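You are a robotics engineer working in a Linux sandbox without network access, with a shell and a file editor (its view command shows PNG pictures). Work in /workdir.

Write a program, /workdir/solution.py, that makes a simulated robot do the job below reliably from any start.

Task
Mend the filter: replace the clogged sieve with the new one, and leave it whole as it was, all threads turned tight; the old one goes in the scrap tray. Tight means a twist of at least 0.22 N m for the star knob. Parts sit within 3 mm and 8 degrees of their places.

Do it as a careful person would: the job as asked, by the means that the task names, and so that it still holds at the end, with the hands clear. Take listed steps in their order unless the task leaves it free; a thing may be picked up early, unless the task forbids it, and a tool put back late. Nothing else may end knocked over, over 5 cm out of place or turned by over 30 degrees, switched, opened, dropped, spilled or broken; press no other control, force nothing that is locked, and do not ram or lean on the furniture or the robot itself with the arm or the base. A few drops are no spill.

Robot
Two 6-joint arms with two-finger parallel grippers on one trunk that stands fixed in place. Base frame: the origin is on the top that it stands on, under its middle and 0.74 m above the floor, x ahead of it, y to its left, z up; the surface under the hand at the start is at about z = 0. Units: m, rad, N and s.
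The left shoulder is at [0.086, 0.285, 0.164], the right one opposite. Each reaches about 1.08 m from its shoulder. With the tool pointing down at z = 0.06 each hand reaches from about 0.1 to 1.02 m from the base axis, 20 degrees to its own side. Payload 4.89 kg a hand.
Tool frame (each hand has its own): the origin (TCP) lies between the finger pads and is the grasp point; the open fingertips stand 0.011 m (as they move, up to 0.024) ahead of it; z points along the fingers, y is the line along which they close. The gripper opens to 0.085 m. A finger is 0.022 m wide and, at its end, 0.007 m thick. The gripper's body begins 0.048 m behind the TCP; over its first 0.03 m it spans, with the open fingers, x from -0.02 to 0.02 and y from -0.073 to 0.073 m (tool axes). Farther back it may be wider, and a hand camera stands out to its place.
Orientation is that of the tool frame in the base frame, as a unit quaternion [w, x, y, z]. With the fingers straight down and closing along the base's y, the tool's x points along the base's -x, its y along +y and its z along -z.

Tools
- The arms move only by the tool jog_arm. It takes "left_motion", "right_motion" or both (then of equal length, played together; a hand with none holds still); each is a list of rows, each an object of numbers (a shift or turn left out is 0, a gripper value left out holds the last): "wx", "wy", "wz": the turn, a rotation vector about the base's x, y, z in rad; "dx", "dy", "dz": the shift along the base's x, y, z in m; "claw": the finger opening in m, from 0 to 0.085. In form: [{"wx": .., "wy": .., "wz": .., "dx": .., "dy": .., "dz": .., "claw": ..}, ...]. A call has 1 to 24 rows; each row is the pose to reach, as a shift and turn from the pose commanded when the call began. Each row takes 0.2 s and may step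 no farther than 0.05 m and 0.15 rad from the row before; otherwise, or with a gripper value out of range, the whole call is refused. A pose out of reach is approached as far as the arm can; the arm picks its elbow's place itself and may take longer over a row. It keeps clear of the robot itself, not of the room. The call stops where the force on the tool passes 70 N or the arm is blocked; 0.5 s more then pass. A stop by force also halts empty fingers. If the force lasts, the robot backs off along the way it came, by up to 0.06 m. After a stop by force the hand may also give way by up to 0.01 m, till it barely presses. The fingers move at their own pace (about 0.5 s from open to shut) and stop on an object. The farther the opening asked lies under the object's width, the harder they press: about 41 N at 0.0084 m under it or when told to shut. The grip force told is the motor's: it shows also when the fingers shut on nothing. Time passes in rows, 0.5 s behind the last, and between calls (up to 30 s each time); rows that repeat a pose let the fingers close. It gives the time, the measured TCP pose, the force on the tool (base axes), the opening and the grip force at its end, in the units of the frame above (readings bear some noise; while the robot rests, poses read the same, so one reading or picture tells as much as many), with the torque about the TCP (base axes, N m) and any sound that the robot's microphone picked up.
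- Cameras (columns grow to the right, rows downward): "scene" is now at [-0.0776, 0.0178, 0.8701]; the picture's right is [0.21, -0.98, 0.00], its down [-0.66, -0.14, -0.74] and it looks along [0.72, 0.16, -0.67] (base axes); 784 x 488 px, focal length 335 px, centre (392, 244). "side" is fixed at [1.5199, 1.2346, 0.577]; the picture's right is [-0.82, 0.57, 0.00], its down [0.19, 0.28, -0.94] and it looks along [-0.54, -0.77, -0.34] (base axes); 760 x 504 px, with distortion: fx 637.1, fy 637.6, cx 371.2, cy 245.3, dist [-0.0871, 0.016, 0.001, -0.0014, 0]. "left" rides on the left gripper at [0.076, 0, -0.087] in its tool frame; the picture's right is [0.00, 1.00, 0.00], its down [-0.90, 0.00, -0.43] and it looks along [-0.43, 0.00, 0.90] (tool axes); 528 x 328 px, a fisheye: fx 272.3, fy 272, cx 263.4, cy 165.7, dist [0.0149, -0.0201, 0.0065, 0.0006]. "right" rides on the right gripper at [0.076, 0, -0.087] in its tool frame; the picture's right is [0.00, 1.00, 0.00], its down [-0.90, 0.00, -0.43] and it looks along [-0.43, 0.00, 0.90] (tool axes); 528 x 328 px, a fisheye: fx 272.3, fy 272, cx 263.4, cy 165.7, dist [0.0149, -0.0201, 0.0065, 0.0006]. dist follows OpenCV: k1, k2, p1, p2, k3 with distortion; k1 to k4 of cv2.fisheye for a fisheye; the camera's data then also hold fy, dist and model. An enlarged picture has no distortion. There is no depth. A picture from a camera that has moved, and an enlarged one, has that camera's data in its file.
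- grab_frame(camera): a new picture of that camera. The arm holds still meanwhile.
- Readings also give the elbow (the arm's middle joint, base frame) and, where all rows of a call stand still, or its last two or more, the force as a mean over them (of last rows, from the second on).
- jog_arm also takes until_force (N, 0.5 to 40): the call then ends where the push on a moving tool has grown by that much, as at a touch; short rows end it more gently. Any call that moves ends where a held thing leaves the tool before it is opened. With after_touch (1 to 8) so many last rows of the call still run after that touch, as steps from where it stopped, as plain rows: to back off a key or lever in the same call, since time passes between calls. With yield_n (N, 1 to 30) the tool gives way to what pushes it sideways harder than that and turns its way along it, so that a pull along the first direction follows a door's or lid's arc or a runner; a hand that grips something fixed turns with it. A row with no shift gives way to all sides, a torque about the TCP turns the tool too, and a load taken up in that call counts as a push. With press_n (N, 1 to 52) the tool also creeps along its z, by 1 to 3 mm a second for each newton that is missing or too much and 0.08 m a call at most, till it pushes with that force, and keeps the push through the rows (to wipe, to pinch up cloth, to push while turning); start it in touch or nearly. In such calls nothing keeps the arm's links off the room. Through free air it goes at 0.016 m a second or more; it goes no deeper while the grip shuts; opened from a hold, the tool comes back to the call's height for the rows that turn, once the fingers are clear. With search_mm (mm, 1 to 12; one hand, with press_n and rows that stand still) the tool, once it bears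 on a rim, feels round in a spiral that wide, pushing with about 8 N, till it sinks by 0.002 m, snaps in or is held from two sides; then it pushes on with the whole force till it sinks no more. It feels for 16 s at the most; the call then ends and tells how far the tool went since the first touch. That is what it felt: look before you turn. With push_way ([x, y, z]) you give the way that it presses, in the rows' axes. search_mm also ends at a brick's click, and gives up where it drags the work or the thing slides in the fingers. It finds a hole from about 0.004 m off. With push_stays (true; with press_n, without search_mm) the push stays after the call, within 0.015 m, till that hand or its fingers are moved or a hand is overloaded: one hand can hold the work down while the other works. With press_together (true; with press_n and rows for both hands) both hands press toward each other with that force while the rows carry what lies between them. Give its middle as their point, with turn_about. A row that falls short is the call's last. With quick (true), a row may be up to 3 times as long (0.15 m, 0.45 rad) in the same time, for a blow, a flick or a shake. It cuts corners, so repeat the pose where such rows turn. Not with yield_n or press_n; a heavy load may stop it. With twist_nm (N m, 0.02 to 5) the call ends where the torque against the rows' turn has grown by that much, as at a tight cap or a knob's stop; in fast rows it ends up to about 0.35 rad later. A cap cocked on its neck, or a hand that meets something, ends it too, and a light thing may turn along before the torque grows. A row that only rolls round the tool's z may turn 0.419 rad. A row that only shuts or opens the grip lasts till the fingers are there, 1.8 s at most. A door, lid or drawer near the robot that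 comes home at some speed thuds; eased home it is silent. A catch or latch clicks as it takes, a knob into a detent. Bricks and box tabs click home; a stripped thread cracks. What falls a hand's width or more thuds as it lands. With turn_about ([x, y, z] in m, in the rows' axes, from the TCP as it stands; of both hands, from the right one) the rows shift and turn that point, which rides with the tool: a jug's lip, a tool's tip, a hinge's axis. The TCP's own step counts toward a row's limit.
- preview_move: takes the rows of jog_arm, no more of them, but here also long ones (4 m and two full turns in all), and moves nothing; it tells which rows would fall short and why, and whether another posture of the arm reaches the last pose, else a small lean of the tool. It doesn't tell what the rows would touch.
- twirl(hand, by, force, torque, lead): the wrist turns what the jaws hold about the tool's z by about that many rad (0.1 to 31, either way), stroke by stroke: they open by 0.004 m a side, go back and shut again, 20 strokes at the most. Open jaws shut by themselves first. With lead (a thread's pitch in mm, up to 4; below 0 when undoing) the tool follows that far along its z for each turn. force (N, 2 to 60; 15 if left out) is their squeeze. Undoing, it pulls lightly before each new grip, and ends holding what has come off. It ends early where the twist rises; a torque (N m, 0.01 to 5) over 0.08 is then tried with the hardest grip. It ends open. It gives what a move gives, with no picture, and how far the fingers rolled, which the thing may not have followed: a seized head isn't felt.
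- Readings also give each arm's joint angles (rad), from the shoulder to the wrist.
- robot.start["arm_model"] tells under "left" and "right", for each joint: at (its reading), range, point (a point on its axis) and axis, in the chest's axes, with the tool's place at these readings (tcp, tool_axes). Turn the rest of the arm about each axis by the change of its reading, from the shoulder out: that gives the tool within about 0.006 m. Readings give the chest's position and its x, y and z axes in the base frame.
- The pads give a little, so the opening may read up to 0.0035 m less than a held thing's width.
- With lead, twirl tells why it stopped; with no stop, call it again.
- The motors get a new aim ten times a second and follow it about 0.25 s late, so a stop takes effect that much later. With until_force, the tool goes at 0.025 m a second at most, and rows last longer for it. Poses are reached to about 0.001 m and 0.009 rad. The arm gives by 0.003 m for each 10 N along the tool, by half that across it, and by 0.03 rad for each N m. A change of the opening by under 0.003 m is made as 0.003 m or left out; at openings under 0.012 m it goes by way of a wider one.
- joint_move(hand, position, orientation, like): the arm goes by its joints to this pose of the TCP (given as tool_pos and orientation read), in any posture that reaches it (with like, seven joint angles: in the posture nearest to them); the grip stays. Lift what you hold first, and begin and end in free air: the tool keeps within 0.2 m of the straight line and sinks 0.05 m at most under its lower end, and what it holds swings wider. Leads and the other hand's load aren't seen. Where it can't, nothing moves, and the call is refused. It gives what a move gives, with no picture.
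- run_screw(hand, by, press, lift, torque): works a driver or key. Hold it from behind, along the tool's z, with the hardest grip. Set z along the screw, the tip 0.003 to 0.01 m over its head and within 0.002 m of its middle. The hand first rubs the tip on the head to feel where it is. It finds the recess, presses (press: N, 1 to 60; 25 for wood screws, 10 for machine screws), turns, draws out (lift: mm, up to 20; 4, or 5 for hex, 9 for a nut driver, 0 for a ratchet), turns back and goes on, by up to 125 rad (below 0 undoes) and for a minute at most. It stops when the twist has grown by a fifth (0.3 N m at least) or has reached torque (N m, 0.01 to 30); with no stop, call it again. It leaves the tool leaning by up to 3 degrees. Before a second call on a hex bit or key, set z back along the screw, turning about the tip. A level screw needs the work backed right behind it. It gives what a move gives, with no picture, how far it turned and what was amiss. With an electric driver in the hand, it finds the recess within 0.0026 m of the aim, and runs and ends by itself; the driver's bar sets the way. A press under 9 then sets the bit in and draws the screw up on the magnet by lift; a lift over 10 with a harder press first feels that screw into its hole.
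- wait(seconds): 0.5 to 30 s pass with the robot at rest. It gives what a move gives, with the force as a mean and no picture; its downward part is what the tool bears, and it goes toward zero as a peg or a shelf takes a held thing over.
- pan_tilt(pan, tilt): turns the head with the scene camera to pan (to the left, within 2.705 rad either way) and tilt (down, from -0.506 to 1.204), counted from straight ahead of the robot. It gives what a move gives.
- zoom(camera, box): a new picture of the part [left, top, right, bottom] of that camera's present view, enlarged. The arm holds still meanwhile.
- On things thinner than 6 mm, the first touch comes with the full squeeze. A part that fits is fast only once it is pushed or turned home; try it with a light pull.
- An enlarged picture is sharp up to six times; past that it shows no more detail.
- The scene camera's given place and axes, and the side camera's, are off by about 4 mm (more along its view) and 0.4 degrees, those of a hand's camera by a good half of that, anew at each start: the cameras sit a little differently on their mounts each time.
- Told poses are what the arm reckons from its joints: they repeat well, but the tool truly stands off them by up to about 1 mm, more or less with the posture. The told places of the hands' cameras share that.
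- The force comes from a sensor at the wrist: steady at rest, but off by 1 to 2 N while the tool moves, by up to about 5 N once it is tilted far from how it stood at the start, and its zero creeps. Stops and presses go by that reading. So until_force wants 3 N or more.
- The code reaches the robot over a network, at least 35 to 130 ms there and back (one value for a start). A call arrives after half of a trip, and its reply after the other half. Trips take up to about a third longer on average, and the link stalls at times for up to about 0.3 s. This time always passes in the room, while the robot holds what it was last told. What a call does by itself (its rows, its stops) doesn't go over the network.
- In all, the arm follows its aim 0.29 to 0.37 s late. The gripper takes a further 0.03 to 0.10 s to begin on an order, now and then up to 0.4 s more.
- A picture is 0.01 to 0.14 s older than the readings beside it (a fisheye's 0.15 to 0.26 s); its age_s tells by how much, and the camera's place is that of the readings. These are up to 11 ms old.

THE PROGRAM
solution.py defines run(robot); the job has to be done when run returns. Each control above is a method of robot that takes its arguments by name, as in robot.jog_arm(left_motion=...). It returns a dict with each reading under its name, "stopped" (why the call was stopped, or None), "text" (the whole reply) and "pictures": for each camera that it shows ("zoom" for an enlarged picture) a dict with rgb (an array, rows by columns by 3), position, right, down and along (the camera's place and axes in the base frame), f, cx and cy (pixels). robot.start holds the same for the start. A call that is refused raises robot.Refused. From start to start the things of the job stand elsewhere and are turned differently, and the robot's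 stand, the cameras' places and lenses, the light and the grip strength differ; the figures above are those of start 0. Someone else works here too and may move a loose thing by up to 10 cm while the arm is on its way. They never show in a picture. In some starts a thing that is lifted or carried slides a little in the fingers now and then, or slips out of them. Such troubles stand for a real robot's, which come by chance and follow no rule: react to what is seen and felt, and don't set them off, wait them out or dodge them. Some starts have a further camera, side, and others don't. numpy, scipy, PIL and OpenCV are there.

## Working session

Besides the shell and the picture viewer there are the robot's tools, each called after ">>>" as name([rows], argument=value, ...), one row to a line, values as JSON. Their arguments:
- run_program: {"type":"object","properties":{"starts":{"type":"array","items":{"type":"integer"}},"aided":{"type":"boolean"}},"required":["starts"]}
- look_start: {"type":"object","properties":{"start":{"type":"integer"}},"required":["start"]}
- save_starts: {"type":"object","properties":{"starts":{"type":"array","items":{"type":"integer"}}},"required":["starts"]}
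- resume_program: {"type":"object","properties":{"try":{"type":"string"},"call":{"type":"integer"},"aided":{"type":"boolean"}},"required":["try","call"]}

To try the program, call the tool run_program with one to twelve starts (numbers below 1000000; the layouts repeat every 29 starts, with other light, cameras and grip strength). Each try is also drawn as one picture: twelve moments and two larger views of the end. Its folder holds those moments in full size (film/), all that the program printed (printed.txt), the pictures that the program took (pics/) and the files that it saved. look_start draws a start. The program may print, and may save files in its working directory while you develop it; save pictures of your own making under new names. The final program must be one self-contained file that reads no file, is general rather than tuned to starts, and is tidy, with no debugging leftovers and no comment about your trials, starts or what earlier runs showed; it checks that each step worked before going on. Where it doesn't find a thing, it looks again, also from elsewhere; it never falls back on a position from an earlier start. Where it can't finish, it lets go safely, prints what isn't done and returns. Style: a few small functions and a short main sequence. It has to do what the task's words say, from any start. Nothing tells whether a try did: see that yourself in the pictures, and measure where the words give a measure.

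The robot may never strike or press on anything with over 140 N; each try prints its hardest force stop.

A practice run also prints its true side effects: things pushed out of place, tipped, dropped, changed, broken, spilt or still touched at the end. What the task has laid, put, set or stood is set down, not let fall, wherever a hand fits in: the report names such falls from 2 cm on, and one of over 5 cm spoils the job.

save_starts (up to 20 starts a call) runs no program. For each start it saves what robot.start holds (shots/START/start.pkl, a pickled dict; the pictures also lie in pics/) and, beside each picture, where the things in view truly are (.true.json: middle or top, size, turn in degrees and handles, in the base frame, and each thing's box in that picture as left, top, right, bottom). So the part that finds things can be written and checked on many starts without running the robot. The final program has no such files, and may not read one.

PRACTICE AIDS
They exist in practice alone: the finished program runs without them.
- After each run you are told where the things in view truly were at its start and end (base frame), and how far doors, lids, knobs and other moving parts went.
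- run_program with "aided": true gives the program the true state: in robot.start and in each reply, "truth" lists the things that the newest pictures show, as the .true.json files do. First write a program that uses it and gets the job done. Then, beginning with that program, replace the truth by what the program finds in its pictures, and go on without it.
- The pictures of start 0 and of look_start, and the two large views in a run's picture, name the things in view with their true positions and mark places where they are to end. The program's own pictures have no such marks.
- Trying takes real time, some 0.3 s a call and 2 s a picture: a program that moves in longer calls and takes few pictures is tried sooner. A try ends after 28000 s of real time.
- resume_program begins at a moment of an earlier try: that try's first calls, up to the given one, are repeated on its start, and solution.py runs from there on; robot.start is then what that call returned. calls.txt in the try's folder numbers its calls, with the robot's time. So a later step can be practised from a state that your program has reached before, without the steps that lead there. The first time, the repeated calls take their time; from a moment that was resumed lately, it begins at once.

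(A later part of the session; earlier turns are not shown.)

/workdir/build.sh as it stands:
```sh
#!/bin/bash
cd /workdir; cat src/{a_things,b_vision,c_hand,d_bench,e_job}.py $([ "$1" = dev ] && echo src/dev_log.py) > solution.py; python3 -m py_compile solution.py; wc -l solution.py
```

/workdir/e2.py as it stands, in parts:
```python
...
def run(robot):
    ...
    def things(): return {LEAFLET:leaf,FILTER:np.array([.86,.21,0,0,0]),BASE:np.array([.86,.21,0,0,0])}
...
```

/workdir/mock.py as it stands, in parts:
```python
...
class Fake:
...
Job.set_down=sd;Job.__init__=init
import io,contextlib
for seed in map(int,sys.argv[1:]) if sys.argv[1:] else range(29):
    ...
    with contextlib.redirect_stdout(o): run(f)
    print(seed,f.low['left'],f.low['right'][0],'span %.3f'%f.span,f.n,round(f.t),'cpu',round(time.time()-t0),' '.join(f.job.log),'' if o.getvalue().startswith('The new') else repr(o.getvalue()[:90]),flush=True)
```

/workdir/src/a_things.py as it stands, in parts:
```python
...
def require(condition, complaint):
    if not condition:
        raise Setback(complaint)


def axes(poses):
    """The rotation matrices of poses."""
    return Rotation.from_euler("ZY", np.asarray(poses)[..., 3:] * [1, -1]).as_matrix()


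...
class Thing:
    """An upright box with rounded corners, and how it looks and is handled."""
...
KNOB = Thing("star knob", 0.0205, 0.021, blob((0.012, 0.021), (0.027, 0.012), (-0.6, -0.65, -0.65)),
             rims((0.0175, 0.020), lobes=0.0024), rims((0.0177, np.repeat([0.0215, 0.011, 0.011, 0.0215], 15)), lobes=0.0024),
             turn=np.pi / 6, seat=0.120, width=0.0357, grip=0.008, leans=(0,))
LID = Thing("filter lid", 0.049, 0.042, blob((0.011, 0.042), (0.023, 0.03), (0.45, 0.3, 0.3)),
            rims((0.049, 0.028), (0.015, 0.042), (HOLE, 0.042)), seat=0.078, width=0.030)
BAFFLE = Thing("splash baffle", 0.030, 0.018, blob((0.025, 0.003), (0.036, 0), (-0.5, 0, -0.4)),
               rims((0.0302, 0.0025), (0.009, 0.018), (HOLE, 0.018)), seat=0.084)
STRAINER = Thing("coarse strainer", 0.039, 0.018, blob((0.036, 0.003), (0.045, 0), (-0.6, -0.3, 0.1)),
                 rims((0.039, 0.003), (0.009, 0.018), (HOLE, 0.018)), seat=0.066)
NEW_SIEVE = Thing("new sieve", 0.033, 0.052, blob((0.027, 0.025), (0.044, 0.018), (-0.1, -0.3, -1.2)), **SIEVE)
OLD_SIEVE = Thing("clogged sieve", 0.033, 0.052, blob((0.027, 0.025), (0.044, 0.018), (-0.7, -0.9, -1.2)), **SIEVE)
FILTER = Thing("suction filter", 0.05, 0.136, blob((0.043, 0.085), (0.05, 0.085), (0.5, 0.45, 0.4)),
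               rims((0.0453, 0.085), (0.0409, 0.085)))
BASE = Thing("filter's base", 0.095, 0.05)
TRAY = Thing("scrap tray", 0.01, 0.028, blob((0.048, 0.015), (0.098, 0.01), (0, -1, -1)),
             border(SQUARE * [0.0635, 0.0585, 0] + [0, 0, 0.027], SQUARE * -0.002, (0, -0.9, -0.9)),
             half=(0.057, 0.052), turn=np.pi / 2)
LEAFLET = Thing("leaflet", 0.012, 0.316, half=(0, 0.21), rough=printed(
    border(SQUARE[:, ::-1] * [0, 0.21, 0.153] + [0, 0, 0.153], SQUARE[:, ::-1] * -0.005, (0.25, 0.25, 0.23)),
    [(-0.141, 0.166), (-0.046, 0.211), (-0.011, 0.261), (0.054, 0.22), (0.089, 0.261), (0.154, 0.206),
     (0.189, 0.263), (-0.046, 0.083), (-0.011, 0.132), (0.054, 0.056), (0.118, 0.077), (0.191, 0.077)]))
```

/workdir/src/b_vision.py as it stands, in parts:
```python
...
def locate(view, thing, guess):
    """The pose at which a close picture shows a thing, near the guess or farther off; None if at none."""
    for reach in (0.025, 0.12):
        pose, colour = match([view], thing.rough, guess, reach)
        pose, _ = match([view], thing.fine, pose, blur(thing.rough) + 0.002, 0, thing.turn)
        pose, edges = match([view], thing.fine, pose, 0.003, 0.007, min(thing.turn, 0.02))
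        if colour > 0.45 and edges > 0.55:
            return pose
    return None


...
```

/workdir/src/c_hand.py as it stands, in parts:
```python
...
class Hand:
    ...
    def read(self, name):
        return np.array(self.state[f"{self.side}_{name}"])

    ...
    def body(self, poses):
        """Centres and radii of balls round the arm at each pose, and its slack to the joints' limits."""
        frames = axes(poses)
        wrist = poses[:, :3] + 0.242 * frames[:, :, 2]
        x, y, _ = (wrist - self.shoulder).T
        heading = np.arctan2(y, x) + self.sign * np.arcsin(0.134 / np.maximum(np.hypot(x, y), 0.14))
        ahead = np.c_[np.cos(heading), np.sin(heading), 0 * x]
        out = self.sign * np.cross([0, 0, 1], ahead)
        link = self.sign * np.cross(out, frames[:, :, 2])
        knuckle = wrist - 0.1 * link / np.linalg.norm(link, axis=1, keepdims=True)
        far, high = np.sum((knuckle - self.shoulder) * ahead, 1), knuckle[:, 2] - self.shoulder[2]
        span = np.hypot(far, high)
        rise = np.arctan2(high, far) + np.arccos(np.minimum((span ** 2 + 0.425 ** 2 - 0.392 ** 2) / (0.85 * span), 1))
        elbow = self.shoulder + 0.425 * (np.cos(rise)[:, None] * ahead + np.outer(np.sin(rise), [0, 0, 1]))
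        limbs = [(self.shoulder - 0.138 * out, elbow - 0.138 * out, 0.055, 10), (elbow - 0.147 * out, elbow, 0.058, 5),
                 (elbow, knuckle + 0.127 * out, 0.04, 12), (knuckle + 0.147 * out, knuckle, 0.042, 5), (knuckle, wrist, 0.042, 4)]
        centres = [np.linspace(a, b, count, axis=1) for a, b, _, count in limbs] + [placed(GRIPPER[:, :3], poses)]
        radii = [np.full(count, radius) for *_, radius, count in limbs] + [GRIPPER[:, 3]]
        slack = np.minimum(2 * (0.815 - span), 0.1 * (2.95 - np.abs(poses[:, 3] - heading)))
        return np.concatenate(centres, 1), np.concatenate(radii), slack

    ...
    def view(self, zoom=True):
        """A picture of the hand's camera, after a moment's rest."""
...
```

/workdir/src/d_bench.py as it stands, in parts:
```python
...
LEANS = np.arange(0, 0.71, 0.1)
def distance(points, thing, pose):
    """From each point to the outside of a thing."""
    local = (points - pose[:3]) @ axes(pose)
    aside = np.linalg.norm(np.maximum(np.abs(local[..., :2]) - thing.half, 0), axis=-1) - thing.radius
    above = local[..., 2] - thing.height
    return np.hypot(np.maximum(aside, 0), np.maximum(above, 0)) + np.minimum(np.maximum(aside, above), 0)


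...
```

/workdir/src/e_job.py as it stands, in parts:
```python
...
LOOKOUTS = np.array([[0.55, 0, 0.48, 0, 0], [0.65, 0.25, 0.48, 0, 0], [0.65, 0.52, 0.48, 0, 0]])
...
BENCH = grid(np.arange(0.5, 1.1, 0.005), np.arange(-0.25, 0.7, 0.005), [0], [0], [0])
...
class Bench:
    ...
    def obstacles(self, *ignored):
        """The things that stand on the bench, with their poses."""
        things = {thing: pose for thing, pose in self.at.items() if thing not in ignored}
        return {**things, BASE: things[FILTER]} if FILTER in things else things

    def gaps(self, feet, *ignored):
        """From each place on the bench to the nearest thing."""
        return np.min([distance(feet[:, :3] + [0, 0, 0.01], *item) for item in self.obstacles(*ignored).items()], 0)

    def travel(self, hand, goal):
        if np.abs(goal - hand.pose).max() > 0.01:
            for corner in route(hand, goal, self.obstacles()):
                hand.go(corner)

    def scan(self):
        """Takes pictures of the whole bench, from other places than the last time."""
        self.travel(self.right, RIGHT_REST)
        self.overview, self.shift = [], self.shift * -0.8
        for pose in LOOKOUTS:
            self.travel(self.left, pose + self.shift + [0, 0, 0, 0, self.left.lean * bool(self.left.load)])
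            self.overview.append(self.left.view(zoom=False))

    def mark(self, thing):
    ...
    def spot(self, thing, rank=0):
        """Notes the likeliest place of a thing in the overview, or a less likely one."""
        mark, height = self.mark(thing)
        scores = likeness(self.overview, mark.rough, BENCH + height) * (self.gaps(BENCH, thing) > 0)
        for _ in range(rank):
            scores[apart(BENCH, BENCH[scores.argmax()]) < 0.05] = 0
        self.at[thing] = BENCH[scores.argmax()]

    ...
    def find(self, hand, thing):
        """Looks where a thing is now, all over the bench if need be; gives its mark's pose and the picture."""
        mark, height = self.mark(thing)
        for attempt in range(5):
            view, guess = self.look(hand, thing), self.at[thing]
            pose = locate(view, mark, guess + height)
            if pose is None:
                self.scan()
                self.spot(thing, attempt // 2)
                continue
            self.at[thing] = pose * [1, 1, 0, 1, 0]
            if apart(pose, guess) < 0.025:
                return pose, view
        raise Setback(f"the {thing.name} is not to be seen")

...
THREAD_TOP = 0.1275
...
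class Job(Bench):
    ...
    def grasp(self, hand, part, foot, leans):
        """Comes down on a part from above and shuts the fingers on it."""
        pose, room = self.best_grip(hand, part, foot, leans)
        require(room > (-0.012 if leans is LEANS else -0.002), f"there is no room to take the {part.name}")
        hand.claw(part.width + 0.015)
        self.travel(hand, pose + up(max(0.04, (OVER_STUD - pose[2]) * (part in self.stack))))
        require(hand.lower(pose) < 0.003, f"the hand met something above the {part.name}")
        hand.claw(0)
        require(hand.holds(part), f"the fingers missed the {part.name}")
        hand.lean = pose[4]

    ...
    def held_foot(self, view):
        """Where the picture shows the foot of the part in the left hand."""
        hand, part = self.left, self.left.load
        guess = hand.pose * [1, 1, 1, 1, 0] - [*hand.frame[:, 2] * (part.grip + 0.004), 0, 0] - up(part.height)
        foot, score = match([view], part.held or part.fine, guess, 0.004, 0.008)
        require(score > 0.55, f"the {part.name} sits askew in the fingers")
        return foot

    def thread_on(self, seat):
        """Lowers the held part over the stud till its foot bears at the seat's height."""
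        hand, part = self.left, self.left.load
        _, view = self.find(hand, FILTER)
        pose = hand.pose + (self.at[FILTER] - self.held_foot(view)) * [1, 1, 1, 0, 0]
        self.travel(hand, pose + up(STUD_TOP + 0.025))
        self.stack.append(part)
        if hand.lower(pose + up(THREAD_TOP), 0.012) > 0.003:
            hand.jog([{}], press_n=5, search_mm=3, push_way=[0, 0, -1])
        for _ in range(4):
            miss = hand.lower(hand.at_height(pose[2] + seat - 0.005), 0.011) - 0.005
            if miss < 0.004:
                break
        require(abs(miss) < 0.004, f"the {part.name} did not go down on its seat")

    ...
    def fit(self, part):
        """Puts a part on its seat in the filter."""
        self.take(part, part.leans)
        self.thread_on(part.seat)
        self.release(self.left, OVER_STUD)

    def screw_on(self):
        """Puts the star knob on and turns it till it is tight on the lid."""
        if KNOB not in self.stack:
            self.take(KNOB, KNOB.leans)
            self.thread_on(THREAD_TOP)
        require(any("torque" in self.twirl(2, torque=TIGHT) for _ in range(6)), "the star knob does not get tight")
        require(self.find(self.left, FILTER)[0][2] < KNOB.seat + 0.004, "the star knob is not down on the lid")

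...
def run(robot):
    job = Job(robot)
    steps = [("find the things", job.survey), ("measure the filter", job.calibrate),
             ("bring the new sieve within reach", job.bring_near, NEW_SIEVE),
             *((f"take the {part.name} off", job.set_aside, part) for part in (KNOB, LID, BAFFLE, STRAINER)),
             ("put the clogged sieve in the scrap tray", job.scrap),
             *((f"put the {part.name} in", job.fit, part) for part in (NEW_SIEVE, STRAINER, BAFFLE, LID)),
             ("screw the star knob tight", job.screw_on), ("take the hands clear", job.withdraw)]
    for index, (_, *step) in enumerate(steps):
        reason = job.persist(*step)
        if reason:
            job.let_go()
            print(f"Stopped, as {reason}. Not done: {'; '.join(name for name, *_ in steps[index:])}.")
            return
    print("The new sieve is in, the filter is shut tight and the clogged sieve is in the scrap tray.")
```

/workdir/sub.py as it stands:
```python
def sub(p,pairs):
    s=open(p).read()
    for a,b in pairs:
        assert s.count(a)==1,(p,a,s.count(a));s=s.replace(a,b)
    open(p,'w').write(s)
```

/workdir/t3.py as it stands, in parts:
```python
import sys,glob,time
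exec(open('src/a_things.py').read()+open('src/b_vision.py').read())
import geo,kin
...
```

```bash
cd /workdir && python3 - <<'E'
from sub import sub
sub('src/c_hand.py',[
("""        link = self.sign * np.cross(out, frames[:, :, 2])
        knuckle = wrist - 0.1 * link / np.linalg.norm(link, axis=1, keepdims=True)
""","""        link = self.sign * np.cross(out, frames[:, :, 2])
        link /= np.linalg.norm(link, axis=1, keepdims=True)
        knuckle = wrist - 0.1 * link
"""),
("""elbow - 0.138 * out, 0.055, 10), (elbow - 0.147 * out, elbow, 0.058, 5),
                 (elbow, knuckle + 0.127 * out, 0.04, 12), (knuckle + 0.147 * out, knuckle, 0.042, 5), (knuckle, wrist, 0.042, 4)]""",
"""elbow - 0.138 * out, 0.078, 10), (elbow - 0.147 * out, elbow, 0.075, 5),
                 (elbow, knuckle + 0.127 * out, 0.04, 16), (knuckle + 0.147 * out, knuckle, 0.045, 5),
                 (knuckle - 0.02 * link, wrist, 0.042, 5)]""")])
sub('src/a_things.py',[("""BASE = Thing("filter's base", 0.095, 0.05)
""","""BASE = Thing("filter's base", 0.095, 0.05)
STAND = Thing("leaflet's stand", 0.005, 0.04, half=(0.08, 0.2))
""")])
sub('src/b_vision.py',[("colour > 0.45 and","colour > 0.3 and")])
sub('src/e_job.py',[
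("""        return {**things, BASE: things[FILTER]} if FILTER in things else things
""","""        if FILTER in things:
            things[BASE] = things[FILTER]
        if LEAFLET in things:
            level = things[LEAFLET] * [1, 1, 1, 1, 0]
            things[STAND] = level - [*axes(level)[:, 0] * 0.11, 0, 0]
        return things
"""),
("""        self.overview, self.shift = [], self.shift * -0.8
        for pose in LOOKOUTS:
            self.travel(self.left, pose + self.shift + [0, 0, 0, 0, self.left.lean * bool(self.left.load)])
            self.overview.append(self.left.view(zoom=False))
""","""        views, self.shift = [], self.shift * -0.8
        for pose in LOOKOUTS:
            self.travel(self.left, pose + self.shift)
            views.append(self.left.view(zoom=False))
        self.overview = views
"""),
("""            if pose is None:
                self.scan()""","""            if pose is None or self.gaps(pose[None] * [1, 1, 0, 0, 0], thing)[0] < -0.015:
                self.scan()"""),
("score > 0.55, f\"the {part.name} sits askew","score > 0.48, f\"the {part.name} sits askew"),
("def thread_on(self, seat):\n        \"\"\"Lowers the held part over the stud till its foot bears at the seat's height.\"\"\"",
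 "def thread_on(self, seat, play):\n        \"\"\"Lowers the held part over the stud till its foot bears at the seat's height, within the play.\"\"\""),
("require(abs(miss) < 0.004, f\"the {part.name} did not go down","require(-0.004 < miss < play, f\"the {part.name} did not go down"),
("self.thread_on(part.seat)","self.thread_on(part.seat, 0.012)"),
("self.thread_on(THREAD_TOP)","self.thread_on(THREAD_TOP, 0.004)"),
("(-0.012 if leans is LEANS","(-0.008 if leans is LEANS"),
])
E
OMP_NUM_THREADS=1 OPENBLAS_NUM_THREADS=1; export OMP_NUM_THREADS OPENBLAS_NUM_THREADS; (python3 mock.py $(seq 0 14) > m1.txt & python3 mock.py $(seq 15 28) > m2.txt; wait); cat m1.txt m2.txt | sed 's/np.float64//g' | cut -c1-250
```

```text
0 ((0.05), 'splash', '', '[ 0.75  0.09  0.03 -1.4   0.  ]') 0.091 span 0.808 199 466 cpu 19 l:sta 0.86,0.35 l:fil 0.74,0.33 l:spl 0.75,0.09 l:coa 0.80,0.43 l:clo 0.93,0.47 L-0.35 'Setback: the scrap tray is not to be seen.\nSetback: the scrap tray is
1 ((0.038), 'filter', '', '[0.78 0.35 0.05 0.7  0.  ]') 0.172 span 0.808 211 523 cpu 20 r:new 0.90,0.05 L0.70 l:sta 0.75,0.11 l:fil 0.78,0.35 l:spl 0.80,0.04 l:coa 0.69,0.05 l:clo 0.95,0.41 L-0.35 'Setback: the scrap tray is not to be seen.\nSetback:
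2 ((0.032), 'clogge', '', '[ 0.95  0.39  0.06 -2.09 -0.35]') 0.091 span 0.808 197 531 cpu 22 l:sta 0.80,0.34 l:fil 0.72,0.13 l:spl 0.69,0.23 l:coa 0.72,0.33 l:clo 0.95,0.39 L-0.35 'Setback: the scrap tray is not to be seen.\nSetback: the scrap tray i
3 ((0.032), 'coarse', '', '[0.72 0.01 0.03 0.7  0.  ]') 0.144 span 0.808 209 484 cpu 17 r:new 0.90,0.04 L0.60 l:sta 0.75,0.11 l:fil 0.78,0.35 l:spl 0.80,0.04 l:coa 0.72,0.01 l:clo 0.93,0.41 L-0.35 'Setback: the scrap tray is not to be seen.\nSetback:
4 ((0.034), 'star k', '', '[0.79 0.37 0.03 0.7  0.  ]') 0.064 span 0.808 205 478 cpu 14 r:new 0.84,0.03 L0.40 l:sta 0.79,0.37 l:fil 0.80,0.46 l:spl 0.93,0.52 l:coa 0.85,0.57 l:clo 0.93,0.40 L-0.35 'Setback: the scrap tray is not to be seen.\nSetback:
5 ((0.036), 'coarse', 'clogg', '[ 0.9   0.53  0.14  1.4  -0.35]') 0.033 span 0.808 209 454 cpu 16 r:new 0.90,0.05 L0.70 l:sta 0.75,0.11 l:fil 0.74,0.33 l:spl 0.80,0.04 l:coa 0.74,0.44 l:clo 0.88,0.43 L-0.35 'Setback: the scrap tray is not to be seen.
6 ((0.032), 'filter', '', '[ 0.79 -0.05  0.05 -2.09  0.  ]') 0.02 span 0.808 195 422 cpu 15 l:sta 0.73,0.29 l:fil 0.79,-0.05 l:spl 0.92,0.51 l:coa 0.68,0.47 l:clo 0.82,0.42 L-0.35 'Setback: the scrap tray is not to be seen.\nSetback: the scrap tray i
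7 ((0.044), 'splash', '', '[ 0.81  0.04  0.03 -2.09  0.  ]') 0.038 span 0.808 197 423 cpu 15 l:sta 0.86,0.35 l:fil 0.74,0.33 l:spl 0.81,0.04 l:coa 0.69,0.44 l:clo 0.82,0.49 L-0.35 'Setback: the scrap tray is not to be seen.\nSetback: the scrap tray i
8 ((0.041), '', '', '[0.47 0.37 0.33 0.   0.  ]') 0.126 span 0.808 199 436 cpu 18 l:sta 0.86,0.35 l:fil 0.78,0.07 l:spl 0.78,0.33 l:coa 0.74,0.41 l:clo 0.85,0.51 L-0.35 'Setback: the scrap tray is not to be seen.\nSetback: the scrap tray is not to be
9 ((0.034), 'star k', '', '[ 0.8   0.34  0.03 -1.4   0.  ]') 0.245 span 0.808 195 427 cpu 15 l:sta 0.80,0.34 l:fil 0.72,0.13 l:spl 0.75,0.02 l:coa 0.66,0.03 l:clo 0.85,0.46 L-0.35 'Setback: the scrap tray is not to be seen.\nSetback: the scrap tray i
10 ((0.031), 'clogge', '', '[ 0.95  0.44  0.06  2.09 -0.35]') 0.048 span 0.808 205 517 cpu 13 r:new 0.81,0.07 L0.40 l:sta 0.86,0.52 l:fil 0.73,0.01 l:spl 0.93,0.56 l:coa 0.79,0.57 L-0.35 l:clo 0.95,0.43 L-0.35 'Setback: the scrap tray is not to be se
11 ((0.051), 'coarse', '', '[0.72 0.01 0.03 0.7  0.  ]') 0.036 span 0.808 209 454 cpu 19 r:new 0.90,0.05 L0.70 l:sta 0.75,0.11 l:fil 0.74,0.33 l:spl 0.80,0.04 l:coa 0.72,0.01 l:clo 0.87,0.44 L-0.35 'Setback: the scrap tray is not to be seen.\nSetback
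12 ((0.018), '', '', '[ 0.59  0.45  0.3  -0.   -0.  ]') 0.166 span 0.808 193 419 cpu 15 l:sta 0.78,0.08 l:fil 0.79,-0.02 l:spl 0.70,0.07 l:coa 0.68,-0.03 l:clo 0.82,0.42 L-0.35 'Setback: the scrap tray is not to be seen.\nSetback: the scrap tray is n
13 ((0.044), 'coarse', '', '[0.79 0.03 0.03 0.7  0.  ]') 0.086 span 0.808 209 460 cpu 15 r:new 0.88,0.05 L0.30 l:sta 0.75,0.11 l:fil 0.78,0.35 l:spl 0.88,0.37 l:coa 0.79,0.03 l:clo 0.84,0.53 L-0.35 'Setback: the scrap tray is not to be seen.\nSetback
14 ((0.035), 'clogge', '', '[0.92 0.53 0.17 0.7  0.  ]') 0.092 span 0.808 197 433 cpu 17 l:sta 0.86,0.35 l:fil 0.72,0.13 l:spl 0.78,0.35 l:coa 0.69,0.23 l:clo 0.87,0.49 L-0.35 'Setback: the scrap tray is not to be seen.\nSetback: the scrap tray is no
15 ((0.034), 'coarse', '', '[ 0.86  0.26  0.07 -2.09 -0.35]') 0.1 span 0.801 199 538 cpu 20 l:sta 0.84,0.40 l:fil 0.78,0.11 l:spl 0.94,0.38 l:coa 0.80,0.47 l:clo 0.97,0.49 L-0.35 'Setback: the scrap tray is not to be seen.\nSetback: the scrap tray is
16 ((0.049), 'splash', '', '[ 0.7   0.37  0.03 -2.09  0.  ]') 0.106 span 0.808 197 419 cpu 21 l:sta 0.72,0.29 l:fil 0.72,0.13 l:spl 0.70,0.37 l:coa 0.73,0.02 l:clo 0.82,0.40 L-0.35 'Setback: the scrap tray is not to be seen.\nSetback: the scrap tray 
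17 ((0.032), 'splash', '', '[ 0.91  0.35  0.03 -1.4   0.  ]') 0.084 span 0.808 209 455 cpu 16 r:new 0.88,0.04 L0.60 l:sta 0.75,0.11 l:fil 0.78,0.02 l:spl 0.91,0.35 l:coa 0.76,0.56 l:clo 0.85,0.46 L-0.35 'Setback: the scrap tray is not to be seen.\nSe
18 ((0.033), 'clogge', '', '[ 0.91  0.43  0.06  1.4  -0.35]') 0.074 span 0.808 209 471 cpu 19 r:new 0.81,0.05 l:sta 0.73,0.15 l:fil 0.74,0.33 l:spl 0.72,0.08 l:coa 0.76,0.44 l:clo 0.91,0.43 L-0.35 'Setback: the scrap tray is not to be seen.\nSetback:
19 ((0.035), 'splash', '', '[0.78 0.53 0.03 0.7  0.  ]') 0.109 span 0.808 205 450 cpu 15 r:new 0.81,0.05 l:sta 0.88,0.37 l:fil 0.79,0.40 l:spl 0.78,0.53 l:coa 0.72,0.05 L-0.35 l:clo 0.90,0.51 L-0.35 'Setback: the scrap tray is not to be seen.\nSetbac
20 ((0.026), '', '', '[ 0.55  0.43  0.3  -0.    0.  ]') 0.032 span 0.808 207 490 cpu 13 r:new 0.68,-0.07 L0.30 l:sta 0.84,0.38 l:fil 0.80,0.52 l:spl 0.91,0.57 l:coa 0.69,0.57 l:clo 0.94,0.45 L-0.35 'Setback: the scrap tray is not to be seen.\nSetback
21 ((0.036), 'coarse', '', '[0.72 0.04 0.03 0.7  0.  ]') 0.117 span 0.808 211 456 cpu 19 r:new 0.91,0.04 L0.60 l:sta 0.75,0.11 l:fil 0.75,0.34 l:spl 0.81,0.05 l:coa 0.72,0.04 l:clo 0.84,0.47 L-0.35 'Setback: the scrap tray is not to be seen.\nSetback
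22 ((0.03), 'splash', '', '[ 0.82  0.11  0.03  1.4  -0.  ]') 0.077 span 0.797 195 440 cpu 14 l:sta 0.75,0.56 l:fil 0.70,0.01 L-0.35 l:spl 0.82,0.11 l:coa 1.00,0.51 L-0.35 l:clo 0.85,0.48 L-0.35 'Setback: the scrap tray is not to be seen.\nSetback: th
23 ((0.042), 'splash', '', '[ 0.93  0.37  0.03 -0.7   0.  ]') 0.055 span 0.808 195 425 cpu 16 l:sta 0.78,0.33 l:fil 0.78,0.07 l:spl 0.93,0.37 l:coa 0.69,0.45 l:clo 0.83,0.44 L-0.35 'Setback: the scrap tray is not to be seen.\nSetback: the scrap tray 
24 ((0.054), 'splash', '', '[ 0.69  0.23  0.03 -2.09  0.  ]') 0.187 span 0.808 195 420 cpu 18 l:sta 0.80,0.07 l:fil 0.72,0.13 l:spl 0.69,0.23 l:coa 0.73,0.33 l:clo 0.82,0.42 L-0.35 'Setback: the scrap tray is not to be seen.\nSetback: the scrap tray 
25 ((0.031), 'splash', 'splas', '[0.55 0.54 0.1  2.69 0.  ]') 0.084 span 0.808 209 468 cpu 12 r:new 0.81,0.05 L0.20 l:sta 0.62,0.57 l:fil 0.75,-0.03 l:spl 0.56,0.53 l:coa 1.00,0.47 L-0.35 l:clo 0.87,0.50 L-0.35 'Setback: the scrap tray is not to be s
26 ((0.034), 'clogge', '', '[ 0.93  0.37  0.17 -1.4   0.  ]') 0.049 span 0.808 205 479 cpu 13 r:new 0.91,0.04 L0.70 l:sta 0.79,0.37 l:fil 0.79,0.46 l:spl 0.68,0.47 l:coa 0.86,0.57 l:clo 0.92,0.43 L-0.35 'Setback: the scrap tray is not to be seen.\nSe
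27 ((0.035), 'splash', '', '[ 0.66  0.39  0.03 -2.09  0.  ]') 0.042 span 0.808 197 442 cpu 15 l:sta 0.78,0.33 l:fil 0.76,0.43 l:spl 0.66,0.39 l:coa 0.79,0.53 l:clo 0.91,0.43 L-0.35 'Setback: the scrap tray is not to be seen.\nSetback: the scrap tray 
28 ((0.034), 'clogge', '', '[ 0.95  0.4   0.06 -2.09 -0.35]') 0.021 span 0.808 199 536 cpu 17 l:sta 0.80,0.34 l:fil 0.72,0.29 l:spl 0.78,0.08 l:coa 0.81,0.43 l:clo 0.95,0.41 L-0.35 'Setback: the scrap tray is not to be seen.\nSetback: the scrap tray 
```

```bash
cd /workdir && python3 - <<'E'
from sub import sub
sub('src/e_job.py',[
("""    def travel(self, hand, goal):""","""    def possible(self, feet, thing):
        \"\"\"Whether a thing can stand at each of the places, as no other does.\"\"\"
        return self.gaps(feet, thing, OLD_SIEVE) > -0.015

    def travel(self, hand, goal):"""),
("* (self.gaps(BENCH, thing) > 0)","* self.possible(BENCH, thing)"),
("self.gaps(pose[None] * [1, 1, 0, 0, 0], thing)[0] < -0.015:","not self.possible(pose[None] - height, thing)[0]:"),
("distance(feet[:, :3] + [0, 0, 0.01], *item)","distance(feet[:, :3] * [1, 1, 0] + [0, 0, 0.01], *item)"),
("self.possible(pose[None] - height, thing)","self.possible(pose[None], thing)"),
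])
sub('mock.py',[("print(seed,f.low['left'],f.low['right'][0],'span %.3f'%f.span,f.n,round(f.t),'cpu',round(time.time()-t0),' '.join(f.job.log),","print(seed,float(f.low['left'][0]),f.low['right'][0],f.n,round(f.t),'cpu',round(time.time()-t0),")])
E
export OMP_NUM_THREADS=1 OPENBLAS_NUM_THREADS=1; (python3 mock.py $(seq 0 14) > m1.txt & python3 mock.py $(seq 15 28) > m2.txt; wait); cat m1.txt m2.txt | cut -c1-150 | tr '\n' '|'
```

```text
0 0.042 0.091 152 191 cpu 14 |1 0.038 0.172 166 218 cpu 15 |2 0.028 0.091 146 198 cpu 15 |3 0.032 0.144 164 216 cpu 14 |4 0.033 0.064 148 204 cpu 9 |5 0.036 0.033 162 216 cpu 13 |6 0.032 0.02 140 187 cpu 12 |7 0.038 0.038 151 204 cpu 13 |8 0.041 0.126 152 204 cpu 17 |9 0.034 0.245 144 187 cpu 14 |10 0.031 0.048 149 217 cpu 9 |11 0.045 0.036 164 218 cpu 16 |12 0.018 0.166 152 205 cpu 14 |13 0.043 0.086 162 217 cpu 15 |14 0.051 0.092 150 187 cpu 17 |15 0.031 0.1 155 211 cpu 16 |16 0.049 0.106 150 186 cpu 15 |17 0.032 0.084 161 234 cpu 12 |18 0.033 0.074 162 215 cpu 14 |19 0.032 0.109 148 207 cpu 11 |20 0.026 0.032 162 228 cpu 13 |21 0.035 0.117 168 222 cpu 18 |22 0.03 0.077 146 206 cpu 12 |23 0.034 0.055 147 208 cpu 16 |24 0.04 0.187 151 195 cpu 17 |25 0.031 0.084 164 245 cpu 12 |26 0.032 0.049 150 209 cpu 10 |27 0.03 0.042 150 203 cpu 13 |28 0.034 0.021 152 193 cpu 16 |
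```

```bash
cd /workdir && ./build.sh dev && cat > mock2.py <<'E'
"""mock with one displaced thing"""
import sys
seeds=list(map(int,sys.argv[1:]));s=open('mock.py').read();exec(s[:s.index('import io,contextlib')])
import io,contextlib
_find=Job.find
def find(s,hand,thing):
    if thing is F.victim and F.moved is None and thing not in s.stack and (thing in(NEW_SIEVE,TRAY) or OLD_SIEVE not in s.stack):
        for _ in range(50):
            a=F.rng.uniform(0,7);p=s.at[thing]+F.rng.uniform(.05,.1)*np.array([np.cos(a),np.sin(a),0,0,0]);r=thing.radius+max(thing.half)
            if s.gaps(p[None],thing)[0]>r+.015 and p[0]<1.07-r and p[1]<.625-r: s.at[thing]=p;break
        F.moved=s.at[thing][:2].round(2)
    return _find(s,hand,thing)
Job.find=find
for seed in seeds:
    F=f=Fake(seed%29);F.rng=np.random.default_rng(seed);F.victim=[KNOB,LID,BAFFLE,STRAINER,NEW_SIEVE,TRAY][F.rng.integers(6)];F.moved=None;o=io.StringIO()
    with contextlib.redirect_stdout(o): run(f)
    print(seed,seed%29,F.victim.name,F.moved,float(f.low['left'][0]),f.low['right'][0],'OK' if o.getvalue().startswith('The new') else ('REC ' if 'The new sieve is in' in o.getvalue() else 'FAIL ')+repr(o.getvalue()[:70]),flush=True)
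E
export OMP_NUM_THREADS=1 OPENBLAS_NUM_THREADS=1; nohup nice -n 19 python3 mock2.py $(seq 0 173) > m3.txt 2>&1 &
```

```text
808 solution.py
```

>>> run_program(starts=[93,101,116,117,118,119,121,124,125,127,128,129], aided=true)

```text
start 93: the program ran to its end; ended at 807 s after 277 calls; force stops 0; side effects: none; picture: runs/020_start93/film.png
truly, at the start (base frame, m): new sieve middle [0.766, 0.055, 0.026], turned -74.0 degrees; coarse strainer middle [0.86, 0.21, 0.075], turned 90.0 degrees; splash baffle middle [0.86, 0.21, 0.093], turned 90.0 degrees; filter lid middle [0.86, 0.21, 0.099], turned 90.0 degrees; star knob middle [0.86, 0.21, 0.131], turned 90.0 degrees; scrap tray top [0.823, 0.418, 0.004], turned 100.0 degrees; mask box middle [0.48, -0.29, 0.04], turned 94.0 degrees; leaflet middle [0.583, 0.169, 0.133], turned 94.0 degrees
truly, at the end (base frame, m): new sieve middle [0.856, 0.21, 0.04], turned -74.0 degrees; coarse strainer middle [0.856, 0.211, 0.075], turned 114.0 degrees; splash baffle middle [0.856, 0.21, 0.093], turned -109.0 degrees; filter lid middle [0.856, 0.21, 0.099], turned 69.0 degrees; star knob middle [0.856, 0.21, 0.131], turned 51.0 degrees; clogged sieve middle [0.825, 0.418, 0.03], turned 70.0 degrees; scrap tray top [0.823, 0.418, 0.004], turned 100.0 degrees; mask box middle [0.48, -0.29, 0.04], turned 94.0 degrees; pumice tub middle [0.286, -0.56, 0.05], turned -70.0 degrees
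Setback: the part slipped out of the fingers.
The new sieve is in, the filter is shut tight and the clogged sieve is in the scrap tray.

start 101: the program ran to its end; ended at 667 s after 285 calls; force stops 0; side effects: none; picture: runs/020_start101/film.png
truly, at the start (base frame, m): new sieve middle [0.839, 0.074, 0.026], turned 112.0 degrees; coarse strainer middle [0.86, 0.21, 0.075], turned 90.0 degrees; splash baffle middle [0.86, 0.21, 0.093], turned 90.0 degrees; filter lid middle [0.86, 0.21, 0.099], turned 90.0 degrees; star knob middle [0.86, 0.21, 0.131], turned 90.0 degrees; scrap tray top [0.872, 0.49, 0.004], turned 115.0 degrees; mask box middle [0.48, -0.29, 0.04], turned 94.0 degrees; leaflet middle [0.516, 0.118, 0.133], turned 92.0 degrees; scrap tray middle [0.872, 0.49, 0.014], turned 115.0 degrees
truly, at the end (base frame, m): new sieve middle [0.859, 0.21, 0.04], turned 112.0 degrees; coarse strainer middle [0.859, 0.21, 0.075], turned 90.0 degrees; splash baffle middle [0.858, 0.209, 0.093], turned 50.0 degrees; filter lid middle [0.859, 0.21, 0.099], turned 70.0 degrees; star knob middle [0.845, 0.332, 0.011], turned -16.0 degrees; clogged sieve middle [0.872, 0.492, 0.03], turned 90.0 degrees; scrap tray top [0.872, 0.49, 0.004], turned 115.0 degrees; mask box middle [0.48, -0.29, 0.04], turned 94.0 degrees; pumice tub middle [0.286, -0.56, 0.05], turned -70.0 degrees
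Setback: the new sieve did not go down on its seat.
Setback: the fingers missed the star knob.
Setback: there is no room to take the star knob.
Setback: there is no room to take the star knob.
Setback: there is no room to take the star knob.
Setback: there is no room to take the star knob.
Setback: there is no room to take the star knob.
Stopped, as there is no room to take the star knob. Not done: screw the star knob tight; take the hands clear.

start 116: the program ran to its end; ended at 791 s after 282 calls; force stops 0; side effects: none; picture: runs/020_start116/film.png
truly, at the start (base frame, m): new sieve middle [0.781, 0.002, 0.026], turned 71.0 degrees; coarse strainer middle [0.86, 0.21, 0.075], turned 90.0 degrees; splash baffle middle [0.86, 0.21, 0.093], turned 90.0 degrees; filter lid middle [0.86, 0.21, 0.099], turned 90.0 degrees; star knob middle [0.86, 0.21, 0.131], turned 90.0 degrees; scrap tray top [0.926, 0.465, 0.004], turned 94.0 degrees; leaflet middle [0.557, 0.242, 0.133], turned 94.0 degrees; mask box middle [0.48, -0.29, 0.04], turned 94.0 degrees; suction filter middle [0.86, 0.21, 0.067], turned 90.0 degrees
truly, at the end (base frame, m): new sieve middle [0.857, 0.21, 0.04], turned 68.0 degrees; coarse strainer middle [0.857, 0.21, 0.075], turned 90.0 degrees; splash baffle middle [0.857, 0.21, 0.093], turned 63.0 degrees; filter lid middle [0.858, 0.21, 0.099], turned 110.0 degrees; star knob middle [0.857, 0.21, 0.131], turned -48.0 degrees; clogged sieve middle [0.928, 0.464, 0.03], turned 90.0 degrees; scrap tray top [0.926, 0.465, 0.004], turned 94.0 degrees; mask box middle [0.48, -0.29, 0.04], turned 94.0 degrees; pumice tub middle [0.286, -0.56, 0.05], turned -70.0 degrees
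Setback: the part slipped out of the fingers.
The new sieve is in, the filter is shut tight and the clogged sieve is in the scrap tray.

start 117: the program ran to its end; ended at 826 s after 295 calls; force stops 0; side effects: none; picture: runs/020_start117/film.png
truly, at the start (base frame, m): new sieve middle [1.003, 0.014, 0.026], turned 44.0 degrees; coarse strainer middle [0.86, 0.21, 0.075], turned 90.0 degrees; splash baffle middle [0.86, 0.21, 0.093], turned 90.0 degrees; filter lid middle [0.86, 0.21, 0.099], turned 90.0 degrees; star knob middle [0.86, 0.21, 0.131], turned 90.0 degrees; scrap tray top [0.946, 0.415, 0.004], turned 71.0 degrees; leaflet middle [0.564, 0.295, 0.133], turned 74.0 degrees; mask box middle [0.48, -0.29, 0.04], turned 94.0 degrees
truly, at the end (base frame, m): new sieve middle [0.857, 0.21, 0.04], turned 64.0 degrees; coarse strainer middle [0.857, 0.211, 0.075], turned 91.0 degrees; splash baffle middle [0.857, 0.21, 0.093], turned 91.0 degrees; filter lid middle [0.857, 0.21, 0.099], turned 70.0 degrees; star knob middle [0.857, 0.21, 0.131], turned -49.0 degrees; clogged sieve middle [0.946, 0.415, 0.03], turned 90.0 degrees; scrap tray top [0.946, 0.415, 0.004], turned 71.0 degrees; mask box middle [0.48, -0.29, 0.04], turned 94.0 degrees; pumice tub middle [0.286, -0.56, 0.05], turned -70.0 degrees
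The new sieve is in, the filter is shut tight and the clogged sieve is in the scrap tray.

start 118: the program ran to its end; ended at 849 s after 323 calls; force stops 0; side effects: none; picture: runs/020_start118/film.png
truly, at the start (base frame, m): new sieve middle [0.906, 0.037, 0.026], turned -34.0 degrees; coarse strainer middle [0.86, 0.21, 0.075], turned 90.0 degrees; splash baffle middle [0.86, 0.21, 0.093], turned 90.0 degrees; filter lid middle [0.86, 0.21, 0.099], turned 90.0 degrees; star knob middle [0.86, 0.21, 0.131], turned 90.0 degrees; scrap tray top [0.962, 0.396, 0.004], turned 115.0 degrees; leaflet middle [0.513, 0.154, 0.133], turned 92.0 degrees; mask box middle [0.48, -0.29, 0.04], turned 94.0 degrees
truly, at the end (base frame, m): new sieve middle [0.857, 0.21, 0.04], turned -35.0 degrees; coarse strainer middle [0.857, 0.211, 0.075], turned 90.0 degrees; splash baffle middle [0.857, 0.21, 0.093], turned 90.0 degrees; filter lid middle [0.857, 0.21, 0.099], turned -31.0 degrees; star knob middle [0.857, 0.21, 0.131], turned 51.0 degrees; clogged sieve middle [0.963, 0.397, 0.03], turned 133.0 degrees; scrap tray top [0.962, 0.396, 0.004], turned 115.0 degrees; mask box middle [0.48, -0.29, 0.04], turned 94.0 degrees; pumice tub middle [0.286, -0.56, 0.05], turned -70.0 degrees
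Setback: the filter lid did not go down on its seat.
Setback: the fingers missed the filter lid.
The new sieve is in, the filter is shut tight and the clogged sieve is in the scrap tray.

start 119: the program ran to its end; ended at 797 s after 277 calls; force stops 0; side effects: none; picture: runs/020_start119/film.png
truly, at the start (base frame, m): new sieve middle [0.985, 0.043, 0.026], turned 19.0 degrees; coarse strainer middle [0.86, 0.21, 0.075], turned 90.0 degrees; splash baffle middle [0.86, 0.21, 0.093], turned 90.0 degrees; filter lid middle [0.86, 0.21, 0.099], turned 90.0 degrees; star knob middle [0.86, 0.21, 0.131], turned 90.0 degrees; scrap tray top [0.927, 0.411, 0.004], turned 88.0 degrees; leaflet middle [0.586, 0.279, 0.133], turned 88.0 degrees; mask box middle [0.48, -0.29, 0.04], turned 94.0 degrees
truly, at the end (base frame, m): new sieve middle [0.857, 0.21, 0.04], turned 39.0 degrees; coarse strainer middle [0.857, 0.21, 0.075], turned 110.0 degrees; splash baffle middle [0.857, 0.21, 0.093], turned 69.0 degrees; filter lid middle [0.857, 0.21, 0.099], turned 71.0 degrees; star knob middle [0.857, 0.21, 0.131], turned 112.0 degrees; clogged sieve middle [0.928, 0.411, 0.03], turned 130.0 degrees; scrap tray top [0.927, 0.411, 0.004], turned 88.0 degrees; mask box middle [0.48, -0.29, 0.04], turned 94.0 degrees; pumice tub middle [0.286, -0.56, 0.05], turned -70.0 degrees
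The new sieve is in, the filter is shut tight and the clogged sieve is in the scrap tray.

start 121: the program ran to its end; ended at 809 s after 276 calls; force stops 0; side effects: none; picture: runs/020_start121/film.png
truly, at the start (base frame, m): new sieve middle [0.999, 0.019, 0.026], turned -8.0 degrees; coarse strainer middle [0.86, 0.21, 0.075], turned 90.0 degrees; splash baffle middle [0.86, 0.21, 0.093], turned 90.0 degrees; filter lid middle [0.86, 0.21, 0.099], turned 90.0 degrees; star knob middle [0.86, 0.21, 0.131], turned 90.0 degrees; scrap tray top [0.878, 0.429, 0.004], turned 72.0 degrees; leaflet middle [0.571, 0.159, 0.133], turned 100.0 degrees; mask box middle [0.48, -0.29, 0.04], turned 94.0 degrees
truly, at the end (base frame, m): new sieve middle [0.858, 0.21, 0.04], turned 13.0 degrees; coarse strainer middle [0.857, 0.211, 0.075], turned 93.0 degrees; splash baffle middle [0.857, 0.211, 0.093], turned 91.0 degrees; filter lid middle [0.857, 0.21, 0.099], turned 111.0 degrees; star knob middle [0.857, 0.21, 0.131], turned 106.0 degrees; clogged sieve middle [0.88, 0.428, 0.03], turned 90.0 degrees; scrap tray top [0.878, 0.429, 0.004], turned 72.0 degrees; mask box middle [0.48, -0.29, 0.04], turned 94.0 degrees; pumice tub middle [0.286, -0.56, 0.05], turned -70.0 degrees
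The new sieve is in, the filter is shut tight and the clogged sieve is in the scrap tray.

start 124: the program ran to its end; ended at 741 s after 262 calls; force stops 0; side effects: none; picture: runs/020_start124/film.png
truly, at the start (base frame, m): new sieve middle [0.907, 0.065, 0.026], turned 59.0 degrees; coarse strainer middle [0.86, 0.21, 0.075], turned 90.0 degrees; splash baffle middle [0.86, 0.21, 0.093], turned 90.0 degrees; filter lid middle [0.86, 0.21, 0.099], turned 90.0 degrees; star knob middle [0.86, 0.21, 0.131], turned 90.0 degrees; scrap tray top [0.85, 0.505, 0.004], turned 53.0 degrees; leaflet middle [0.538, 0.217, 0.133], turned 89.0 degrees; scrap tray middle [0.85, 0.505, 0.014], turned 53.0 degrees; suction filter middle [0.86, 0.21, 0.067], turned 90.0 degrees; mask box middle [0.48, -0.29, 0.04], turned 94.0 degrees
truly, at the end (base frame, m): new sieve middle [0.858, 0.211, 0.04], turned 59.0 degrees; coarse strainer middle [0.858, 0.209, 0.075], turned 91.0 degrees; splash baffle middle [0.858, 0.21, 0.093], turned 90.0 degrees; filter lid middle [0.858, 0.211, 0.099], turned 89.0 degrees; star knob middle [0.857, 0.21, 0.131], turned 70.0 degrees; clogged sieve middle [0.852, 0.503, 0.03], turned 90.0 degrees; scrap tray top [0.85, 0.505, 0.004], turned 53.0 degrees; mask box middle [0.48, -0.29, 0.04], turned 94.0 degrees; pumice tub middle [0.286, -0.56, 0.05], turned -70.0 degrees
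The new sieve is in, the filter is shut tight and the clogged sieve is in the scrap tray.

start 125: the program ran to its end; ended at 819 s after 279 calls; force stops 0; side effects: none; picture: runs/020_start125/film.png
truly, at the start (base frame, m): new sieve middle [0.864, 0.008, 0.026], turned -124.0 degrees; coarse strainer middle [0.86, 0.21, 0.075], turned 90.0 degrees; splash baffle middle [0.86, 0.21, 0.093], turned 90.0 degrees; filter lid middle [0.86, 0.21, 0.099], turned 90.0 degrees; star knob middle [0.86, 0.21, 0.131], turned 90.0 degrees; scrap tray top [0.847, 0.462, 0.004], turned 73.0 degrees; leaflet middle [0.572, 0.334, 0.133], turned 73.0 degrees; scrap tray middle [0.847, 0.462, 0.014], turned 73.0 degrees; suction filter middle [0.86, 0.21, 0.067], turned 90.0 degrees; mask box middle [0.48, -0.29, 0.04], turned 94.0 degrees
truly, at the end (base frame, m): new sieve middle [0.857, 0.21, 0.04], turned -123.0 degrees; coarse strainer middle [0.856, 0.21, 0.075], turned 90.0 degrees; splash baffle middle [0.857, 0.21, 0.093], turned 93.0 degrees; filter lid middle [0.856, 0.21, 0.099], turned 90.0 degrees; star knob middle [0.857, 0.21, 0.131], turned -68.0 degrees; clogged sieve middle [0.848, 0.462, 0.03], turned 90.0 degrees; scrap tray top [0.847, 0.462, 0.004], turned 73.0 degrees; mask box middle [0.48, -0.29, 0.04], turned 94.0 degrees; pumice tub middle [0.286, -0.56, 0.05], turned -70.0 degrees; leaflet middle [0.572, 0.334, 0.133], turned 73.0 degrees
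Setback: the fingers missed the splash baffle.
The new sieve is in, the filter is shut tight and the clogged sieve is in the scrap tray.

start 127: the program ran to its end; ended at 800 s after 277 calls; force stops 0; side effects: none; picture: runs/020_start127/film.png
truly, at the start (base frame, m): new sieve middle [1.002, 0.025, 0.026], turned -32.0 degrees; coarse strainer middle [0.86, 0.21, 0.075], turned 90.0 degrees; splash baffle middle [0.86, 0.21, 0.093], turned 90.0 degrees; filter lid middle [0.86, 0.21, 0.099], turned 90.0 degrees; star knob middle [0.86, 0.21, 0.131], turned 90.0 degrees; scrap tray top [0.866, 0.44, 0.004], turned 64.0 degrees; leaflet middle [0.541, 0.144, 0.133], turned 86.0 degrees; mask box middle [0.48, -0.29, 0.04], turned 94.0 degrees
truly, at the end (base frame, m): new sieve middle [0.857, 0.211, 0.04], turned -12.0 degrees; coarse strainer middle [0.857, 0.211, 0.075], turned 91.0 degrees; splash baffle middle [0.857, 0.21, 0.093], turned 91.0 degrees; filter lid middle [0.857, 0.21, 0.099], turned 90.0 degrees; star knob middle [0.857, 0.21, 0.131], turned -70.0 degrees; clogged sieve middle [0.867, 0.439, 0.03], turned 90.0 degrees; scrap tray top [0.866, 0.44, 0.004], turned 64.0 degrees; mask box middle [0.48, -0.29, 0.04], turned 94.0 degrees; pumice tub middle [0.286, -0.56, 0.05], turned -70.0 degrees
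The new sieve is in, the filter is shut tight and the clogged sieve is in the scrap tray.

start 128: the program ran to its end; ended at 723 s after 259 calls; force stops 0; side effects: none; picture: runs/020_start128/film.png
truly, at the start (base frame, m): new sieve middle [0.88, 0.03, 0.026], turned -86.0 degrees; coarse strainer middle [0.86, 0.21, 0.075], turned 90.0 degrees; splash baffle middle [0.86, 0.21, 0.093], turned 90.0 degrees; filter lid middle [0.86, 0.21, 0.099], turned 90.0 degrees; star knob middle [0.86, 0.21, 0.131], turned 90.0 degrees; scrap tray top [0.823, 0.417, 0.004], turned 53.0 degrees; leaflet middle [0.579, 0.253, 0.133], turned 77.0 degrees; mask box middle [0.48, -0.29, 0.04], turned 94.0 degrees
truly, at the end (base frame, m): new sieve middle [0.858, 0.21, 0.04], turned -86.0 degrees; coarse strainer middle [0.858, 0.211, 0.075], turned 90.0 degrees; splash baffle middle [0.857, 0.211, 0.093], turned 90.0 degrees; filter lid middle [0.858, 0.21, 0.099], turned 90.0 degrees; star knob middle [0.857, 0.21, 0.131], turned 71.0 degrees; clogged sieve middle [0.824, 0.418, 0.03], turned 90.0 degrees; scrap tray top [0.823, 0.417, 0.004], turned 53.0 degrees; mask box middle [0.48, -0.29, 0.04], turned 94.0 degrees; pumice tub middle [0.286, -0.56, 0.05], turned -70.0 degrees
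The new sieve is in, the filter is shut tight and the clogged sieve is in the scrap tray.

start 129: the program ran to its end; ended at 878 s after 314 calls; force stops 0; side effects: none; picture: runs/020_start129/film.png
truly, at the start (base frame, m): new sieve middle [0.943, -0.025, 0.026], turned 29.0 degrees; coarse strainer middle [0.86, 0.21, 0.075], turned 90.0 degrees; splash baffle middle [0.86, 0.21, 0.093], turned 90.0 degrees; filter lid middle [0.86, 0.21, 0.099], turned 90.0 degrees; star knob middle [0.86, 0.21, 0.131], turned 90.0 degrees; scrap tray top [0.845, 0.527, 0.004], turned 61.0 degrees; leaflet middle [0.573, 0.145, 0.133], turned 92.0 degrees; mask box middle [0.48, -0.29, 0.04], turned 94.0 degrees
truly, at the end (base frame, m): new sieve middle [0.855, 0.209, 0.04], turned 68.0 degrees; coarse strainer middle [0.856, 0.21, 0.075], turned 71.0 degrees; splash baffle middle [0.856, 0.21, 0.093], turned 90.0 degrees; filter lid middle [0.856, 0.21, 0.099], turned 70.0 degrees; star knob middle [0.855, 0.21, 0.131], turned 111.0 degrees; clogged sieve middle [0.846, 0.527, 0.03], turned 110.0 degrees; scrap tray top [0.845, 0.527, 0.004], turned 61.0 degrees; mask box middle [0.48, -0.29, 0.04], turned 94.0 degrees; pumice tub middle [0.286, -0.56, 0.05], turned -70.0 degrees
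Setback: the fingers missed the new sieve.
Setback: there is no room to take the new sieve.
The new sieve is in, the filter is shut tight and the clogged sieve is in the scrap tray.
```

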